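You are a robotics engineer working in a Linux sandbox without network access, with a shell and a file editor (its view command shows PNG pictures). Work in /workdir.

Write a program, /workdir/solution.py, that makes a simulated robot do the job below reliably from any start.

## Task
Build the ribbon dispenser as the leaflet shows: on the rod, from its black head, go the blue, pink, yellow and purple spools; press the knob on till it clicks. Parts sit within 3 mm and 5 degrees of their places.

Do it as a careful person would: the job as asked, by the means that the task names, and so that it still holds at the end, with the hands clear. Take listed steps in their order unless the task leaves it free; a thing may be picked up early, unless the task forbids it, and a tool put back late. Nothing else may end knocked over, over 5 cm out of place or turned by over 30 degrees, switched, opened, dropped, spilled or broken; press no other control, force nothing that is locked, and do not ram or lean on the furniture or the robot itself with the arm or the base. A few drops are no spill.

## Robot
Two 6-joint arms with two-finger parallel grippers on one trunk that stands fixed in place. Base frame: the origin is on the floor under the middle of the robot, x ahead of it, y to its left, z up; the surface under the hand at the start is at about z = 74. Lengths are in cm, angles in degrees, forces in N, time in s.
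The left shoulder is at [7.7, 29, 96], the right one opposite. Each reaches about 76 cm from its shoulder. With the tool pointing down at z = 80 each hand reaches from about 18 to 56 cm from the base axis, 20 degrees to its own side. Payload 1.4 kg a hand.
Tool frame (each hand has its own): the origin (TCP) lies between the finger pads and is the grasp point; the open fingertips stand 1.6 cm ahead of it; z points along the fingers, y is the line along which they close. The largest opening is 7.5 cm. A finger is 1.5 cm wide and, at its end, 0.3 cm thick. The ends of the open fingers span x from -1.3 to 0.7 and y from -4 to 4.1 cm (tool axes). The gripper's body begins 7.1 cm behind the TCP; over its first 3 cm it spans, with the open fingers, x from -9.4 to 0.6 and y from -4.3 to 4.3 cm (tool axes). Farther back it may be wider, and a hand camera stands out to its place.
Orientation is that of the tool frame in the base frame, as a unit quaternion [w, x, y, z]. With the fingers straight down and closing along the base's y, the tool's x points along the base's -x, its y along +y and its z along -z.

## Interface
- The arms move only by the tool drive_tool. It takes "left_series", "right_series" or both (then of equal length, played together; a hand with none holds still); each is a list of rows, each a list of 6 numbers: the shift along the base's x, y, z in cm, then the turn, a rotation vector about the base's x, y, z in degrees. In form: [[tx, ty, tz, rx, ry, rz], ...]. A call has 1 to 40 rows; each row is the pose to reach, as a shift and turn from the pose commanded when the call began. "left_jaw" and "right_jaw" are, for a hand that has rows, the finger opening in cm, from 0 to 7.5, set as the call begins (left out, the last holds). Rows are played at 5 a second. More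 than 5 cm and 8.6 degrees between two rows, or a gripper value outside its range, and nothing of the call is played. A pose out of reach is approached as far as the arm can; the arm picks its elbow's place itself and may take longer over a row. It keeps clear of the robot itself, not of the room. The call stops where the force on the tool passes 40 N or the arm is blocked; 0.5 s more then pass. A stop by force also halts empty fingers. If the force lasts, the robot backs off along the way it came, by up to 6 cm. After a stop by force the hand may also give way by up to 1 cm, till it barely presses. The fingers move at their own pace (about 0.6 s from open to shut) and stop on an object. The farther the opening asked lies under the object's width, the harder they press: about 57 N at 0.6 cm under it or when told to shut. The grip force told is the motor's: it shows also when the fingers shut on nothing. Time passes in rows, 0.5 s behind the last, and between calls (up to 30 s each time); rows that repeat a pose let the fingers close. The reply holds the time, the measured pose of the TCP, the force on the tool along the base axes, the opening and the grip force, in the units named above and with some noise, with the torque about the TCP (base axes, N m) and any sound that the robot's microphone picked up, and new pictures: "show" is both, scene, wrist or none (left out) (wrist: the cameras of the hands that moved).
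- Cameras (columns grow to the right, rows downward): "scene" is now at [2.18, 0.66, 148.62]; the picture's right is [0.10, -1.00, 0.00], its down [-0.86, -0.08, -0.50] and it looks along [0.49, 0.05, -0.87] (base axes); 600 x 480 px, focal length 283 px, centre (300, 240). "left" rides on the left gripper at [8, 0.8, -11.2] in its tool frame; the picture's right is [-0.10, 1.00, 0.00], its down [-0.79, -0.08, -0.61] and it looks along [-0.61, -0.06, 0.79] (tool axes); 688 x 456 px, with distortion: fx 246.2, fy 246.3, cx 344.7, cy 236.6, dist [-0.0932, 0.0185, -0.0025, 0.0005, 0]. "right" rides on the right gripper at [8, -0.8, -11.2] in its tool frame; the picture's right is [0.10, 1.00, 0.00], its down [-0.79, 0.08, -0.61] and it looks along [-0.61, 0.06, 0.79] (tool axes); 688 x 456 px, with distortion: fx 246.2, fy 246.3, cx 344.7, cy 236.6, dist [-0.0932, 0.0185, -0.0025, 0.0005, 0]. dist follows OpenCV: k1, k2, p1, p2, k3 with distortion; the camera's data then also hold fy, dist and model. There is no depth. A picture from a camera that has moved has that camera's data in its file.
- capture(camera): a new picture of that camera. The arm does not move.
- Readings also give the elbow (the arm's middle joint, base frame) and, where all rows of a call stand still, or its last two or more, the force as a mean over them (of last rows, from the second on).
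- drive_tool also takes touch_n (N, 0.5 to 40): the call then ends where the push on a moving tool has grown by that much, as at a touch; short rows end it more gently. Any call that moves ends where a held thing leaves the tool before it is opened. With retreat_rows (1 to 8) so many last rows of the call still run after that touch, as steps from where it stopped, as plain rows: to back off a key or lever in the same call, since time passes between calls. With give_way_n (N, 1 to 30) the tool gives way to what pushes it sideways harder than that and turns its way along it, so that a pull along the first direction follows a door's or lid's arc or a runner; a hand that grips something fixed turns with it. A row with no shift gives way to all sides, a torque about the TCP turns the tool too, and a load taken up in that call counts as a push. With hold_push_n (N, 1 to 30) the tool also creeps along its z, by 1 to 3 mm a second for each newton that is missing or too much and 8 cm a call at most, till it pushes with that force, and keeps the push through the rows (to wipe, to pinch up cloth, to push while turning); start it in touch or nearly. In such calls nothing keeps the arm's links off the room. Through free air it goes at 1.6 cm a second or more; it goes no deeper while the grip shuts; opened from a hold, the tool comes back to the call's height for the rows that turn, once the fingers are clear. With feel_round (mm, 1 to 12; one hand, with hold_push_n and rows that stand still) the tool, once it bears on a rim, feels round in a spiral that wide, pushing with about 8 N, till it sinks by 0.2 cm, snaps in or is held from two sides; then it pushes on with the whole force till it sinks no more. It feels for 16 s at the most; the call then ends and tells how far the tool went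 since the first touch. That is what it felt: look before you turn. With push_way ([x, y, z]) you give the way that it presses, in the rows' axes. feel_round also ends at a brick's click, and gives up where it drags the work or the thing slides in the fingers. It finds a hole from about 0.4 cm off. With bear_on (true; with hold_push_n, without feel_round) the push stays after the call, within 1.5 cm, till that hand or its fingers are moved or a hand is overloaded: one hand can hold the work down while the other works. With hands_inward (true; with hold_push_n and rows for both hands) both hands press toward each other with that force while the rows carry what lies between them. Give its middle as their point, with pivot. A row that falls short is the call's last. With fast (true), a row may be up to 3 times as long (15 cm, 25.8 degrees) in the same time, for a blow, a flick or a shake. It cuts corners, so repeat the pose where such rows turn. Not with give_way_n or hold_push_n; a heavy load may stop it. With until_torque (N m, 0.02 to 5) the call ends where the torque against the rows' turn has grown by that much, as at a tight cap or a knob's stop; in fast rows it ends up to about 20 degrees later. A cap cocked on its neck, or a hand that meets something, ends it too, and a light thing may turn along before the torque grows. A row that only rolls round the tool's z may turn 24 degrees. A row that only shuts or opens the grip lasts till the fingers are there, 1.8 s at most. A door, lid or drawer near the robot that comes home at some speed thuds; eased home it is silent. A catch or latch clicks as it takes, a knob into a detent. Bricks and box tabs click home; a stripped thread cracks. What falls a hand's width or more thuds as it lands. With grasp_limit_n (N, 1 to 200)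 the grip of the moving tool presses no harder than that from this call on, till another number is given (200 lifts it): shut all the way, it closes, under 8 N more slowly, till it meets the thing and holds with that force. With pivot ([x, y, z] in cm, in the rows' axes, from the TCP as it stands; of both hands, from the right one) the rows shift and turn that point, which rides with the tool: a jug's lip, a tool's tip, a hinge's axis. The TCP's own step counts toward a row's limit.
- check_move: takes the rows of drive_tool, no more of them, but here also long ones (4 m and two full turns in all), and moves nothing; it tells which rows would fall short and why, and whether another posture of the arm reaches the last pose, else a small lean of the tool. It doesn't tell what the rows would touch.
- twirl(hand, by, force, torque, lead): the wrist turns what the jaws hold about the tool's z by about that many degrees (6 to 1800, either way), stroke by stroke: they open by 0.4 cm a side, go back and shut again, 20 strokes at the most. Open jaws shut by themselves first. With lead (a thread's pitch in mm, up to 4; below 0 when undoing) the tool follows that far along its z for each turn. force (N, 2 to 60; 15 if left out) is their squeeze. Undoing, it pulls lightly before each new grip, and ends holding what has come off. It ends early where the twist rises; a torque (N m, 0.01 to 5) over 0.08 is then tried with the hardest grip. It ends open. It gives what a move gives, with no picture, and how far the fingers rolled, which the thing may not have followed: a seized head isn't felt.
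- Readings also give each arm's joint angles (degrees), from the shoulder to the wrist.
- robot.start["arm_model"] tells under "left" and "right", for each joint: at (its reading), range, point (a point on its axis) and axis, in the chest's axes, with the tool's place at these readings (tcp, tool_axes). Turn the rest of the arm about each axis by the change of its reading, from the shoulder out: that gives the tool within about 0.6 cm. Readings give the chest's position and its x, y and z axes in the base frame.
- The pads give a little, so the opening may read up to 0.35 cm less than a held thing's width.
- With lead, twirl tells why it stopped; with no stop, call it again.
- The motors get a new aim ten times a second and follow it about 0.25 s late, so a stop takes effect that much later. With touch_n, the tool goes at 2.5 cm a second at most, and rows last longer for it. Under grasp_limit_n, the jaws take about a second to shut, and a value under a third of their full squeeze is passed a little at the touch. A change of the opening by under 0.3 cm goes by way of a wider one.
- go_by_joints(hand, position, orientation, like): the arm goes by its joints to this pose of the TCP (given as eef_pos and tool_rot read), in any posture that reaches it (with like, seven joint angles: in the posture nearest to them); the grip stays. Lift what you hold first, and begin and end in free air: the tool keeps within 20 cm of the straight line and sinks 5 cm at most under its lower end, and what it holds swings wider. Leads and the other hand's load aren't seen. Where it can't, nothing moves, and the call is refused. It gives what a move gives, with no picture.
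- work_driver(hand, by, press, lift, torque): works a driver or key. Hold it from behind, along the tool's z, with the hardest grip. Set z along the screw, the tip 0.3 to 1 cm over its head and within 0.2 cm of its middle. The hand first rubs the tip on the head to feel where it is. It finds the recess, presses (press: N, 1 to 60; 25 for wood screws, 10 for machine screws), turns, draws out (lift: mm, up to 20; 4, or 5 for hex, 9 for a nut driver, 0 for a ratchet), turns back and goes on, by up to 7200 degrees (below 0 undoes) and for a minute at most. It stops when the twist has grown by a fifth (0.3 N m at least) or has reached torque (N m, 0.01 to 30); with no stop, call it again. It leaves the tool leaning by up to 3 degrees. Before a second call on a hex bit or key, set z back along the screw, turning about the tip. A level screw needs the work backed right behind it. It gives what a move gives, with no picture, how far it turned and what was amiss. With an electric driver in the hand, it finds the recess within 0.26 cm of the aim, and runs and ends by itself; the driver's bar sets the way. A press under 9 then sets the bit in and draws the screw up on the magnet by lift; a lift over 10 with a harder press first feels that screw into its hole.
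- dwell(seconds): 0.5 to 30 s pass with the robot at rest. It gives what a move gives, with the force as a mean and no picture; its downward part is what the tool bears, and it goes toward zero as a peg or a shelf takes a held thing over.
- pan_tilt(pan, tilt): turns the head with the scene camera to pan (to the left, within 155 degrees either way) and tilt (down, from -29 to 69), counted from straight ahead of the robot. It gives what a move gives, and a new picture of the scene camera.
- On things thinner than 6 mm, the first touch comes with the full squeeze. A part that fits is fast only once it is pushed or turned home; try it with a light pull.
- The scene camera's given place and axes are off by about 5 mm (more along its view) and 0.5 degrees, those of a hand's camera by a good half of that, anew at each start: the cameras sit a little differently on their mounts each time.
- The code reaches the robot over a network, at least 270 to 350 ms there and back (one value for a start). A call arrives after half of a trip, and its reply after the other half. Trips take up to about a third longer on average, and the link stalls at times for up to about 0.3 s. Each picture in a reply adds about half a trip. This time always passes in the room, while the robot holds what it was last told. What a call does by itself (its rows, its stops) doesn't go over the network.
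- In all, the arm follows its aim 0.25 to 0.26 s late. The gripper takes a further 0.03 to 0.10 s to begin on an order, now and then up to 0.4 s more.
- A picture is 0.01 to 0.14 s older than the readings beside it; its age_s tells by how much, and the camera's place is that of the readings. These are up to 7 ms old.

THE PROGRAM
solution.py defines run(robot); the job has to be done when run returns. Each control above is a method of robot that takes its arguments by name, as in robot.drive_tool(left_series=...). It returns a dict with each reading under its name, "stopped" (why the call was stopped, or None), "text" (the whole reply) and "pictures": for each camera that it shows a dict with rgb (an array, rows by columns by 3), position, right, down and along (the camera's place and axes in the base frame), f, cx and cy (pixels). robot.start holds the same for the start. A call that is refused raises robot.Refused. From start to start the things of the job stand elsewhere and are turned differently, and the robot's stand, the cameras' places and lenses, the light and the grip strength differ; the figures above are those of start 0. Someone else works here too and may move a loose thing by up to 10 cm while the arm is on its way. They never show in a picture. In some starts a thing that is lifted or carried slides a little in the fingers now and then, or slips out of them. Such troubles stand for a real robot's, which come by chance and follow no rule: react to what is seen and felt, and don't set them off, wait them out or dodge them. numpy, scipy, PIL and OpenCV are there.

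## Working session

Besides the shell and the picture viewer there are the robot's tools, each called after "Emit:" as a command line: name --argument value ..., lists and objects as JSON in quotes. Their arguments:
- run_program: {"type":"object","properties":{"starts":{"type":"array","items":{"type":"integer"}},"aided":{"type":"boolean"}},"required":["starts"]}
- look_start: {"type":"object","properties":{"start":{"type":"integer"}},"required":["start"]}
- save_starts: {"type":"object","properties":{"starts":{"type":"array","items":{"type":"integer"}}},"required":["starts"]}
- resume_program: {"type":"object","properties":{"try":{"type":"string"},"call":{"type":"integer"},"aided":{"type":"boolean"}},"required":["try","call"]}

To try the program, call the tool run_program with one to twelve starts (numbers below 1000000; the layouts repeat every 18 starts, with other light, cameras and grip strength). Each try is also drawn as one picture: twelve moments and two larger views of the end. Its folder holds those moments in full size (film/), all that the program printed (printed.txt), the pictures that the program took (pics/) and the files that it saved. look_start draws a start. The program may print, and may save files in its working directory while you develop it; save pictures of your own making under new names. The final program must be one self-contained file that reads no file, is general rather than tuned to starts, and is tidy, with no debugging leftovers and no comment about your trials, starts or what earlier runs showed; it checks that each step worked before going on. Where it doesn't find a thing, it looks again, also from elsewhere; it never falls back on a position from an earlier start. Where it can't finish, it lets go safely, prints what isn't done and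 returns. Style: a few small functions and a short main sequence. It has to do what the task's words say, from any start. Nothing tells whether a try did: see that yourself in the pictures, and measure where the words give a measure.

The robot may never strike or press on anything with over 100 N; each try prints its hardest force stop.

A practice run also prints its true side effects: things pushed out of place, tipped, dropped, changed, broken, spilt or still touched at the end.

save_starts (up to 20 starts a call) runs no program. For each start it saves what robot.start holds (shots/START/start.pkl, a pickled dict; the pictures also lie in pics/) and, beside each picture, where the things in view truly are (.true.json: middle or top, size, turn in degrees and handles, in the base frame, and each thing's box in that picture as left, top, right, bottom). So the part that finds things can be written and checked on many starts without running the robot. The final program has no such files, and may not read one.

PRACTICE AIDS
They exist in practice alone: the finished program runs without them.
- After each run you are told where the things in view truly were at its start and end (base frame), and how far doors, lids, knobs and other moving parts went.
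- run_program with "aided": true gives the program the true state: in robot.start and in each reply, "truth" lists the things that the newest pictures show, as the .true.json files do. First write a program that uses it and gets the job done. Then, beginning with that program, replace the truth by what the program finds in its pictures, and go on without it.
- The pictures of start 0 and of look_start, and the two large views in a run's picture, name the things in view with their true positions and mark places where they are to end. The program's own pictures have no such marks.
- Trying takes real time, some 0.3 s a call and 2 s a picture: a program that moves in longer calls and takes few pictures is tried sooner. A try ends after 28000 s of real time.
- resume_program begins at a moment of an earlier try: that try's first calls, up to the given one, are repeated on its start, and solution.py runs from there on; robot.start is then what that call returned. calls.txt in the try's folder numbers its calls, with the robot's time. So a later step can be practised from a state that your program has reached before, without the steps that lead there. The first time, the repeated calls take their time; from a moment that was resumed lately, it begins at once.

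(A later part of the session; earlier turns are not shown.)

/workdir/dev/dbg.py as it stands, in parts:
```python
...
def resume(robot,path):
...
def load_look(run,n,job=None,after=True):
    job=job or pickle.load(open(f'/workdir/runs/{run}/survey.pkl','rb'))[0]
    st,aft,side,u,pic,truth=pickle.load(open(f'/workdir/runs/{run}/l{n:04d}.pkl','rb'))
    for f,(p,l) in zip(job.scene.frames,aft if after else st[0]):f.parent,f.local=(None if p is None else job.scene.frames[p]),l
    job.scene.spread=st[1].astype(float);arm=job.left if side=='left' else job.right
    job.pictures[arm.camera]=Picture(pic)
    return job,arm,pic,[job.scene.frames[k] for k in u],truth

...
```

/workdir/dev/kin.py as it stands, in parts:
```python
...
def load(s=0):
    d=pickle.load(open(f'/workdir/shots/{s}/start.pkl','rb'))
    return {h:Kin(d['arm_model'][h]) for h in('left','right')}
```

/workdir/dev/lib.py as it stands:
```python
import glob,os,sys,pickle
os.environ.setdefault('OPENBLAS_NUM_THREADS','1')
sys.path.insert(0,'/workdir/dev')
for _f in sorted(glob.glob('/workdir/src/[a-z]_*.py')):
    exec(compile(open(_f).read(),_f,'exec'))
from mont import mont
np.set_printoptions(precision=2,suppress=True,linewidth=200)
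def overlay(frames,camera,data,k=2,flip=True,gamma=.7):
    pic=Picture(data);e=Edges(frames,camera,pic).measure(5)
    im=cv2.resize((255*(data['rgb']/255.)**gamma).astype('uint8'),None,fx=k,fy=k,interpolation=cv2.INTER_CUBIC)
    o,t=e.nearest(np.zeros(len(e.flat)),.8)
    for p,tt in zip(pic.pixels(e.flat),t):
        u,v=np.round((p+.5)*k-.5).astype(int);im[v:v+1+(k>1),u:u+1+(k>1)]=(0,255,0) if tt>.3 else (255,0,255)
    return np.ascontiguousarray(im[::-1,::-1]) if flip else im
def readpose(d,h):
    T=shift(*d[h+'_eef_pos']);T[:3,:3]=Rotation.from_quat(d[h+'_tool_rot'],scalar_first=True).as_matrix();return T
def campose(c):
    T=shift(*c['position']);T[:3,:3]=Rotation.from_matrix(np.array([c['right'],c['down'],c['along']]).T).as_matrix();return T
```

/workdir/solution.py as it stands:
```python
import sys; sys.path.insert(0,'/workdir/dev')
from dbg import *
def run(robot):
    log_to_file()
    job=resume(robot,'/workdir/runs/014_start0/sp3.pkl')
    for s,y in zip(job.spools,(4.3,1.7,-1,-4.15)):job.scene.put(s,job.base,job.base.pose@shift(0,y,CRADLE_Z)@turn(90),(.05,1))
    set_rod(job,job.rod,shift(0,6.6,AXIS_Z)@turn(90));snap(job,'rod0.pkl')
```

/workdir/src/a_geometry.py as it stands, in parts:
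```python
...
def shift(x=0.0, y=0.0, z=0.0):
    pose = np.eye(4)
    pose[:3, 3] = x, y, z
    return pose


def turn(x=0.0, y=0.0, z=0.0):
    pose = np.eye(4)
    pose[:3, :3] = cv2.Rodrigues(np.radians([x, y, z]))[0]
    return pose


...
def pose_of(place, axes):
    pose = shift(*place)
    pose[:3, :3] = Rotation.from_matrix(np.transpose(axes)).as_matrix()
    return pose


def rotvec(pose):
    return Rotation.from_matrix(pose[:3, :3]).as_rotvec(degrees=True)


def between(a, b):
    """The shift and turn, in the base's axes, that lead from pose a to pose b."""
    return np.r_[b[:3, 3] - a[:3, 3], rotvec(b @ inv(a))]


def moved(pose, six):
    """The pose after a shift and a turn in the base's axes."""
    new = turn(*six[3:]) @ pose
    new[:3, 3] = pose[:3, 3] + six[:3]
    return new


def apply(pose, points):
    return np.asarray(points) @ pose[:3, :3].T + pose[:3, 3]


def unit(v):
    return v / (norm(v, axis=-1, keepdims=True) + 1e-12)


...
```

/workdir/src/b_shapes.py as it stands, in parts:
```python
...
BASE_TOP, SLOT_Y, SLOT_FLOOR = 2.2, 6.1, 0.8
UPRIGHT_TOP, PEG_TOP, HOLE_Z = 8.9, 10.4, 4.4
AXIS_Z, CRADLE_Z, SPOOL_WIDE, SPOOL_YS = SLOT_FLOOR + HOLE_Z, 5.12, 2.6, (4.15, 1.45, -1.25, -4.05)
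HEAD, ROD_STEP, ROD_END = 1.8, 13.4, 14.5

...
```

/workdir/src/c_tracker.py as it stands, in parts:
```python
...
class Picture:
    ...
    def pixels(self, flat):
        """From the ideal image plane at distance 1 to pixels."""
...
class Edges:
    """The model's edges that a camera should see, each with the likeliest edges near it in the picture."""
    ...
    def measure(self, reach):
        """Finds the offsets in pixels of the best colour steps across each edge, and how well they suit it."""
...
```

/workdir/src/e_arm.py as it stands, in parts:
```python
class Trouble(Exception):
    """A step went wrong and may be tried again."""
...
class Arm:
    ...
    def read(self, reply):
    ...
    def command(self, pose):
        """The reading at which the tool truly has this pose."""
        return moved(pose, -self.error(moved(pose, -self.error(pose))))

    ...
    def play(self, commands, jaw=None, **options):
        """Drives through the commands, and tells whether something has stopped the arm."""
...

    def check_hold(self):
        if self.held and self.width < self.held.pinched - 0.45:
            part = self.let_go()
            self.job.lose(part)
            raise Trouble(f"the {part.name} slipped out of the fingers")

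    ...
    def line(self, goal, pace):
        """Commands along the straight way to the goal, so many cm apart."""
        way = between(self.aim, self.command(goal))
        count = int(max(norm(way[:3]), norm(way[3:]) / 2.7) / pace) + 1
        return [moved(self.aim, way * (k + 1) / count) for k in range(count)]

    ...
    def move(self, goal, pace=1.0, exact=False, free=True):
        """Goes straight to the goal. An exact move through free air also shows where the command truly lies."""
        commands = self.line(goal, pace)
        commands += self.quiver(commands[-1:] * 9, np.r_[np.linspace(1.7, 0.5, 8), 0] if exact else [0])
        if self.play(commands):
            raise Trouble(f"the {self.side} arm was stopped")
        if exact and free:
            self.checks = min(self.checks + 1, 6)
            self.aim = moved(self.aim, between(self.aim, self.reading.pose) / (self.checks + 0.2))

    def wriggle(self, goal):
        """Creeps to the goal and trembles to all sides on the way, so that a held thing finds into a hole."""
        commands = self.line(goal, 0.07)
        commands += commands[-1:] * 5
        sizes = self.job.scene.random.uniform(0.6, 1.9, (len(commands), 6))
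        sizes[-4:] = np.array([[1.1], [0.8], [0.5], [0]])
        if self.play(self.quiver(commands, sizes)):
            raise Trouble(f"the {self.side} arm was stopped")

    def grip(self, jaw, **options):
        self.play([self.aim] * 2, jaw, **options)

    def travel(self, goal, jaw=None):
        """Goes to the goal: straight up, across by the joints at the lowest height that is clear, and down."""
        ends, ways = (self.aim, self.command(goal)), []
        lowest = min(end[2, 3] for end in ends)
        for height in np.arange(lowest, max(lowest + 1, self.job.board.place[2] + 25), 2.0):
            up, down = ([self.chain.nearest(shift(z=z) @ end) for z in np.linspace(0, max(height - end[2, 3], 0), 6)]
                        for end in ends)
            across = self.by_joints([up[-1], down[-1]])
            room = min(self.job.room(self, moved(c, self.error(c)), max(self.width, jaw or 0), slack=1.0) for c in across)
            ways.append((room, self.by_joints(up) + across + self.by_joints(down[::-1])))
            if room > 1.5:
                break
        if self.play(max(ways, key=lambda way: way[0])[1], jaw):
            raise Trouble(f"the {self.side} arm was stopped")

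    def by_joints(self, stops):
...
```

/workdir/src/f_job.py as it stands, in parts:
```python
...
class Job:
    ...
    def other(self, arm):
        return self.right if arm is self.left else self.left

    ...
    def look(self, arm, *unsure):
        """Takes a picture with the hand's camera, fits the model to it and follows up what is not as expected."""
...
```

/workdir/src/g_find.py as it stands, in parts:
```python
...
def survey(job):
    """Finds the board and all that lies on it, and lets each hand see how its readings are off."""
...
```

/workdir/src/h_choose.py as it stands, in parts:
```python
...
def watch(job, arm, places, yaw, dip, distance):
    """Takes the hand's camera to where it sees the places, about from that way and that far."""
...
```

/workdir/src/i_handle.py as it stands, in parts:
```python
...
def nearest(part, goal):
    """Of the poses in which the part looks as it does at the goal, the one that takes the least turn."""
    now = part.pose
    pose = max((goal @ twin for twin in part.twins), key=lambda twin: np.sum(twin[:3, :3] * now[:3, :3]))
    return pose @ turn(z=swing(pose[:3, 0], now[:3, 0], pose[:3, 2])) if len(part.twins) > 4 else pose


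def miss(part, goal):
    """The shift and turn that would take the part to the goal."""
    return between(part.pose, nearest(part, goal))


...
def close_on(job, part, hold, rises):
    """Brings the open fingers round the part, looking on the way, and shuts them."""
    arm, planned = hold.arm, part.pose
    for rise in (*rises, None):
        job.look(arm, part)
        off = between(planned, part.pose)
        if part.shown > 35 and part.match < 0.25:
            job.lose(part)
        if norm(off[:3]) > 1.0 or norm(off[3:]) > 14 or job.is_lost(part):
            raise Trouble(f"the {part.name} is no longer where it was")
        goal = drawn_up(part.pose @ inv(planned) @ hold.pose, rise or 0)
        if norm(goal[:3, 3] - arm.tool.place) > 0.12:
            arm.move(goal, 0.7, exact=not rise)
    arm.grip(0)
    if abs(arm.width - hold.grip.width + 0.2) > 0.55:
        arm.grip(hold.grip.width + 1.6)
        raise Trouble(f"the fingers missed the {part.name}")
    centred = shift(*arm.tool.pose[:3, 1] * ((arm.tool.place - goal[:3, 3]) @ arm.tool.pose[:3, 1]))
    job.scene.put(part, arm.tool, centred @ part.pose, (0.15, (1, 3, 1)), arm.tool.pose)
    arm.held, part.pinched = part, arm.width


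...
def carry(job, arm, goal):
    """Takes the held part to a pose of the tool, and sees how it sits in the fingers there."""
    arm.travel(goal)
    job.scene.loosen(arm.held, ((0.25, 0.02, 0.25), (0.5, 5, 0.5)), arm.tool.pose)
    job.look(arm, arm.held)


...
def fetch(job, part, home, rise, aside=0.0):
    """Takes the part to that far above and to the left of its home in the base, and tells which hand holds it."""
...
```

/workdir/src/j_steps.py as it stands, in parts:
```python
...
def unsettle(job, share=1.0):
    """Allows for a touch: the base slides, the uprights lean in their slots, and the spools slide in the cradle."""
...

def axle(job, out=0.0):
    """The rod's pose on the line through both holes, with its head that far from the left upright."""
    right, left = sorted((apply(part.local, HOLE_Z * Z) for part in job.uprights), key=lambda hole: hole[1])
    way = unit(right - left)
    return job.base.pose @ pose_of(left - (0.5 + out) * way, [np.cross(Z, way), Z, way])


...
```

View /workdir/v.png

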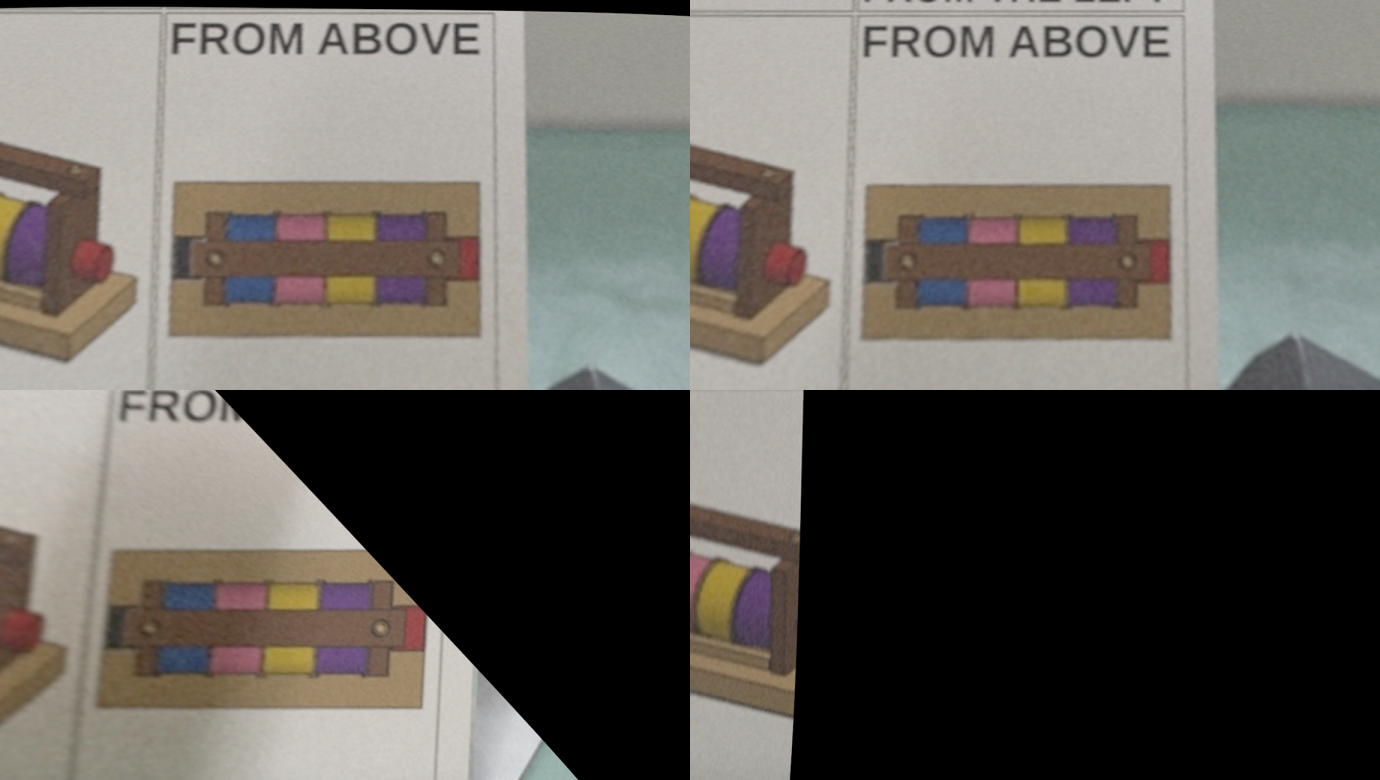

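```bash
cd /workdir && cat > /tmp/r2.py <<'E'
import pickle,cv2,numpy as np
ims=pickle.load(open('/tmp/ims.pkl','rb'))
C=[[(174,182),(479.5,182.5),(479,336.5),(170,335)],[(866.5-690,185),(1171-690,185.5),(1171-690,339.5),(862-690,338)]]
out=[]
for im,c in zip(ims,C):
    H=cv2.getPerspectiveTransform(np.float32(c)/.6,np.float32([(50,0),(1410,0),(1410,672),(50,672)]))
    w=cv2.warpPerspective(im,H,(1460,672),flags=cv2.INTER_CUBIC);out.append(w.astype(float))
w=np.mean(out,0)
row=(w[165:235].mean(0)+w[440:510].mean(0))/2
c=np.log(row);c-=c.mean(1,keepdims=True)
d=np.linalg.norm(c[6:]-c[:-6],axis=1);from scipy.signal import find_peaks
from scipy.ndimage import gaussian_filter1d as g
print(((find_peaks(g(d,3),height=.05)[0]+3-730)/80).round(2))
for k,y in enumerate((-4.1,-1.4,1.4,4.1)):
    i=int(730+80*y);s=np.linalg.norm(row-row[i-30:i+30].mean(0),axis=1)<22
    j=np.flatnonzero(s[i-130:i+130])+i-130;print((j.min()-730)/80,(j.max()-730)/80,(j.mean()-730)/80)
w=w.astype('uint8').copy()
for y in range(-8,9):cv2.line(w,(730+80*y,80),(730+80*y,120),(0,255,0))
cv2.imwrite('/workdir/v.png',w[40:420])
E
python3 /tmp/r2.py
```

```text
[-8.48 -5.52 -2.85 -0.02  0.34  2.42  2.8   5.51  8.44]
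-5.4 -2.925 -4.1625
-2.6 -0.175 -1.3875
0.1875 2.5875 1.3875
2.925 5.425 4.175
```

View /workdir/v.png

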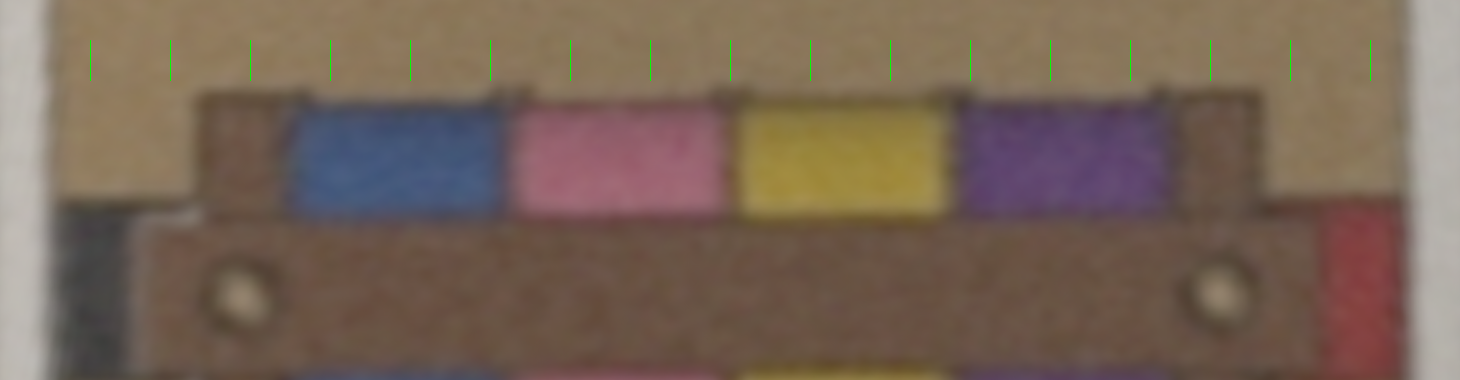

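```bash
cd /workdir && cat > dev/zoom.py <<'E'
import sys; sys.path.insert(0,'/workdir/dev')
from dbg import *
# zoom.py RUN half_px n:frameindex:x,y,z ...   (frame: b=base r=rod k=knob h=handle)
job=resume(None,'/workdir/runs/008_start0/survey.pkl');ims=[];H=int(sys.argv[2]);k=max(1,240//H)
for a in sys.argv[3:]:
    n,f,p=a.split(':');job,arm,pic,u,truth=load_look(sys.argv[1],int(n),job)
    fr={'b':job.base,'r':job.rod,'k':job.knob,'h':job.handle,'B':job.board,'t':arm.tool}[f]
    P=Picture(pic);s=apply(inv(arm.camera.pose)@fr.pose,np.array(eval(p),float));c=P.pixels(s[:2]/s[2]).round().astype(int)
    c=np.clip(c,H,np.array(pic['rgb'].shape[1::-1])-H)
    im=pic['rgb'][c[1]-H:c[1]+H,c[0]-H:c[0]+H];im=cv2.resize((255*(im/255.)**.55).astype('uint8'),None,fx=k,fy=k,interpolation=cv2.INTER_CUBIC)
    e=Edges(job.scene.frames,arm.camera,P).measure(5);o,t=e.nearest(np.zeros(len(e.flat)),.8)
    for q,tt in zip(P.pixels(e.flat),t):
        u,v=np.round((q-c+H+.5)*k-.5).astype(int)
        if u>0 and v>0:im[v:v+2,u:u+2]=(0,255,0) if tt>.3 else (255,0,255)
    ims.append(im[::-1,::-1,::-1])
while len(ims)%3 and len(ims)>3:ims.append(ims[0]*0)
cv2.imwrite('/workdir/v.png',np.vstack([np.hstack(ims[i:i+3]) for i in range(0,len(ims),3)]))
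E
python3 dev/zoom.py 016_start0 40 227:r:0,0,14 239:r:0,0,14 245:r:0,0,14 238:r:0,0,12 238:r:0,0,2 244:r:0,0,12
```

```text
(no output)
```

View /workdir/v.png

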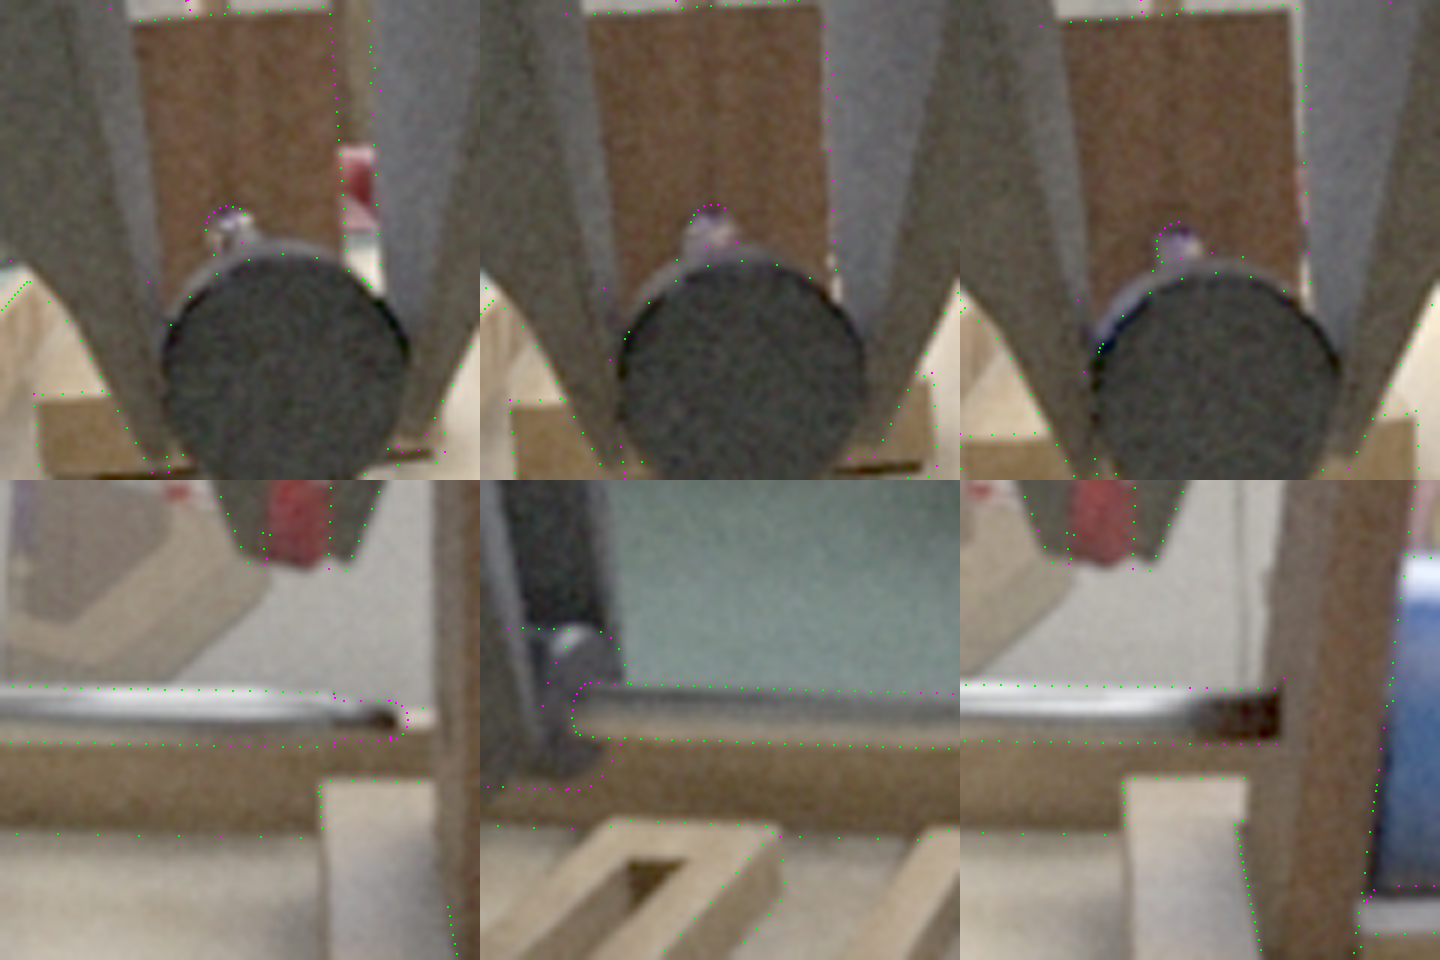

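```bash
cd /workdir && python3 - <<'E'
p='src/e_arm.py';s=open(p).read()
a=s.index("    def wriggle");b=s.index("    def grip")
s=s[:a]+s[b:]
s=s.replace('''        if self.play(commands):
            raise Trouble(f"the {self.side} arm was stopped")
        if exact''','''        self.drive(commands)
        if exact''')
s=s.replace('''        if self.play(max(ways, key=lambda way: way[0])[1], jaw):
            raise Trouble(f"the {self.side} arm was stopped")
''','''        self.drive(max(ways, key=lambda way: way[0])[1], jaw)
''')
s=s.replace('''    def check_hold''','''    def drive(self, commands, jaw=None):
        if self.play(commands, jaw):
            raise Trouble(f"the {self.side} arm was stopped")

    def check_hold''')
s=s.replace('''    def grip(''','''    def wriggle(self, goal, pivot, sway):
        """Creeps to the goal and rocks the held part about its own origin, so that its far end finds into a hole."""
        way, part = between(self.aim, self.command(goal)), self.held.local
        rocks = [turn(z=17 * k) @ turn(sway * np.sin(k * np.pi / 2)) @ turn(z=-17 * k) for k in range(33)]
        self.drive([moved(self.aim, way * (k + 1) / 33) @ part @ rock @ inv(part) for k, rock in enumerate(rocks)])

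    def grip(''').replace("goal, pivot, sway","goal, sway")
open(p,'w').write(s)

p='src/i_handle.py';s=open(p).read()
s=s.replace("(0.15, (1, 3, 1)), arm.tool.pose)","((0.15, 0.08, 0.15), (0.7, 3, 0.7)), arm.tool.pose)").replace("(0.5, 5, 0.5))","(0.2, 5, 0.2))")
open(p,'w').write(s)

p='src/j_steps.py';s=open(p).read()
a=s.index("def axle")
s=s[:a]+'''def mouth(job, upright):
    """Where the rod enters an upright; z runs along the line through both holes."""
    right, left = sorted((apply(part.pose, HOLE_Z * Z) for part in job.uprights), key=lambda hole: hole[1])
    way = unit(right - left)
    return pose_of(apply(upright.pose, HOLE_Z * Z) - 0.5 * way, [np.cross(Z, way), Z, way])


def feed(job, arm, upright, depth, sway=0.0):
    """Moves the rod's tip to that depth in an upright's hole, and tells where in the hole it is then seen."""
    goal = mouth(job, upright) @ shift(z=depth - ROD_END)
    goal = goal @ shift(z=min((inv(job.base.pose) @ goal)[1, 3] - HEAD_Y, 0))
    goal = nearest(job.rod, goal) @ inv(job.rod.local)
    if sway:
        arm.wriggle(goal, sway)
    arm.move(goal, 0.4, exact=True, free=False)
    unsettle(job)
    for eye in (job.other(arm), arm):
        job.look(eye, job.base, *job.uprights)
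    tip = apply(inv(mouth(job, upright)) @ job.rod.pose, ROD_END * Z)
    print("feed", depth, tip, miss(job.rod, mouth(job, upright))[3:], job.base.local[:3, 3])
    return tip


def thread(job, arm, upright):
    """Takes the rod's thin tip, and then the step behind it, through an upright."""
    tip = -Z
    for attempt in range(6):
        if tip[2] < 0.35:
            for _ in range(3):
                if norm(feed(job, arm, upright, -0.5)[:2]) < 0.13:
                    break
            tip = feed(job, arm, upright, 0.8, 1.8 * (attempt > 0))
        else:
            tip = feed(job, arm, upright, 2.2, 1.6)
        if tip[2] > ROD_END - ROD_STEP + 0.35:
            return
    raise Trouble("the rod does not go through an upright")


def set_rod(job, part, home):
    arm = fetch(job, part, shift(y=0.5) @ home, 0, ROD_END + 1)
    helper, yaw = job.other(arm), rotvec(job.base.pose)[2]
    right, left = sorted(job.uprights, key=lambda upright: upright.local[1, 3])
    for dip in (22, 70):
        watch(job, helper, apply(job.base.pose, [(-2.6, SLOT_Y, AXIS_Z), (-0.5, 10, 5.7), (-0.5, 14, 5.7)]), yaw, dip, 21)
        job.look(helper, part)
    thread(job, arm, left)
    watch(job, helper, apply(job.base.pose, [(0, -7.2, AXIS_Z), (-2.7, -4, AXIS_Z)]), yaw + 50, 25, 21)
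    job.look(helper)
    thread(job, arm, right)
    feed(job, arm, right, 3)
'''
open(p,'w').write(s)
p='src/b_shapes.py';s=open(p).read()
s=s.replace("HEAD, ROD_STEP, ROD_END = 1.8, 13.4, 14.5","HEAD_Y, HEAD, ROD_STEP, ROD_END = 6.7, 1.8, 13.4, 14.5")
open(p,'w').write(s)
E
sed -i 's/shift(0,6.6,AXIS_Z)/shift(0,HEAD_Y,AXIS_Z)/' solution.py
```

```text
(no output)
```

Emit:
resume_program --try "014_start0" --call 218 --aided true

```text
start 0: the program crashed; ended at 707 s after 12 calls; force stops 0; side effects: rd rod is still touched; picture: runs/017_start0/film.png
truly, at the start (base frame, cm): dispenser upright middle [45.0, 16.5, 80.0], turned -90.0 degrees; dispenser upright middle [45.0, 22.5, 80.0], turned -90.0 degrees; blue ribbon spool middle [46.0, -25.0, 75.9], turned -90.0 degrees; pink ribbon spool middle [37.5, -16.0, 75.9], turned -90.0 degrees; yellow ribbon spool middle [46.0, -16.0, 75.9], turned -90.0 degrees; purple ribbon spool middle [37.5, -25.0, 75.9], turned -90.0 degrees; steel spool rod middle [35.7, 23.1, 76.6], turned 0.0 degrees; dispenser handle middle [35.5, 2.0, 75.2], turned -90.0 degrees; red rod knob middle [35.5, -10.0, 75.5], turned -90.0 degrees; ribbon project board middle [41.5, 0.0, 75.5], turned -90.0 degrees; dispenser base middle [45.0, 0.0, 76.1], turned -90.0 degrees; dispenser leaflet middle [65.4, -4.3, 87.3], turned -89.0 degrees; red napkin middle [36.4, -49.5, 75.7], its own corners [[42.9, -39.8, 74.5], [38.7, -46.4, 74.0], [28.7, -59.0, 74.1], [40.9, -48.3, 77.8]], 28% lying open; folded cream t-shirt middle [57.3, -49.3, 77.1], turned -89.0 degrees; folded cream t-shirt middle [56.6, -48.8, 75.0], turned -91.0 degrees
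truly, at the end (base frame, cm): dispenser upright middle [45.0, -6.2, 80.6], turned -90.0 degrees; dispenser upright middle [44.9, 6.2, 80.6], turned -90.0 degrees; blue ribbon spool middle [45.0, 4.3, 79.7], turned 0.0 degrees; pink ribbon spool middle [45.0, 1.7, 79.7], turned 0.0 degrees; yellow ribbon spool middle [45.0, -1.0, 79.7], turned -180.0 degrees; purple ribbon spool middle [45.0, -4.2, 79.7], turned 0.0 degrees; steel spool rod middle [44.9, 16.7, 79.9], turned 2.0 degrees; dispenser handle middle [35.5, 2.0, 75.2], turned -90.0 degrees; red rod knob middle [35.5, -10.0, 75.5], turned -90.0 degrees; ribbon project board middle [41.5, 0.0, 75.5], turned -90.0 degrees; dispenser base middle [45.0, 0.0, 76.1], turned -90.0 degrees; dispenser leaflet middle [65.4, -4.3, 87.3], turned -89.0 degrees
Traceback (most recent call last):
  File "solution.py", line 7, in run
    set_rod(job,job.rod,shift(0,HEAD_Y,AXIS_Z)@turn(90));snap(job,'rod0.pkl')
    ~~~~~~~^^^^^^^^^^^^^^^^^^^^^^^^^^^^^^^^^^^^^^^^^^^^^
  File "/workdir/src/j_steps.py", line 96, in set_rod
    watch(job, helper, apply(job.base.pose, [(-2.6, SLOT_Y, AXIS_Z), (-0.5, 10, 5.7), (-0.5, 14, 5.7)]), yaw, dip, 21)
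    ~~~~~^^^^^^^^^^^^^^^^^^^^^^^^^^^^^^^^^^^^^^^^^^^^^^^^^^^^^^^^^^^^^^^^^^^^^^^^^^^^^^^^^^^^^^^^^^^^^^^^^^^^^^^^^^^^^
  File "/workdir/dev/dbg.py", line 81, in g
    print(name,*[getattr(x,'name',getattr(x,'side','')) for x in a]);r=f(*a,**k)
                                                                       ~^^^^^^^^
  File "/workdir/src/h_choose.py", line 53, in watch
    raise Trouble(f"the {arm.side} hand has no place to look from")
lib.Trouble: the right hand has no place to look from
```

```bash
cd /workdir && ls && ls src dev runs && wc -l src/*.py && cat solution.py
```

```text
dev
m0.png
m1.png
pics
runs
shots
solution.py
src
start0
truth_all.txt
v.png
dev:
__pycache__
cmp.py
dbg.py
edgefit.py
ex.py
fingfit.py
kin.py
lg
lib.py
meas.py
mont.py
zoom.py

runs:
002_start5
003_start0
004_start6
005_start0
006_start0
006_start1
007_start13
007_start15
007_start2
007_start3
007_start4
007_start5
007_start6
007_start9
008_start0
009_start0
010_start0
011_start0
012_start0
013_start0
014_start0
015_start0
016_start0
017_start0

src:
a_geometry.py
b_shapes.py
c_tracker.py
d_kinematics.py
e_arm.py
f_job.py
g_find.py
h_choose.py
i_handle.py
j_steps.py
  175 src/a_geometry.py
   83 src/b_shapes.py
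  240 src/c_tracker.py
   58 src/d_kinematics.py
  164 src/e_arm.py
  137 src/f_job.py
  175 src/g_find.py
  103 src/h_choose.py
  117 src/i_handle.py
  102 src/j_steps.py
 1354 total
import sys; sys.path.insert(0,'/workdir/dev')
from dbg import *
def run(robot):
    log_to_file()
    job=resume(robot,'/workdir/runs/014_start0/sp3.pkl')
    for s,y in zip(job.spools,(4.3,1.7,-1,-4.15)):job.scene.put(s,job.base,job.base.pose@shift(0,y,CRADLE_Z)@turn(90),(.05,1))
    set_rod(job,job.rod,shift(0,HEAD_Y,AXIS_Z)@turn(90));snap(job,'rod0.pkl')
```

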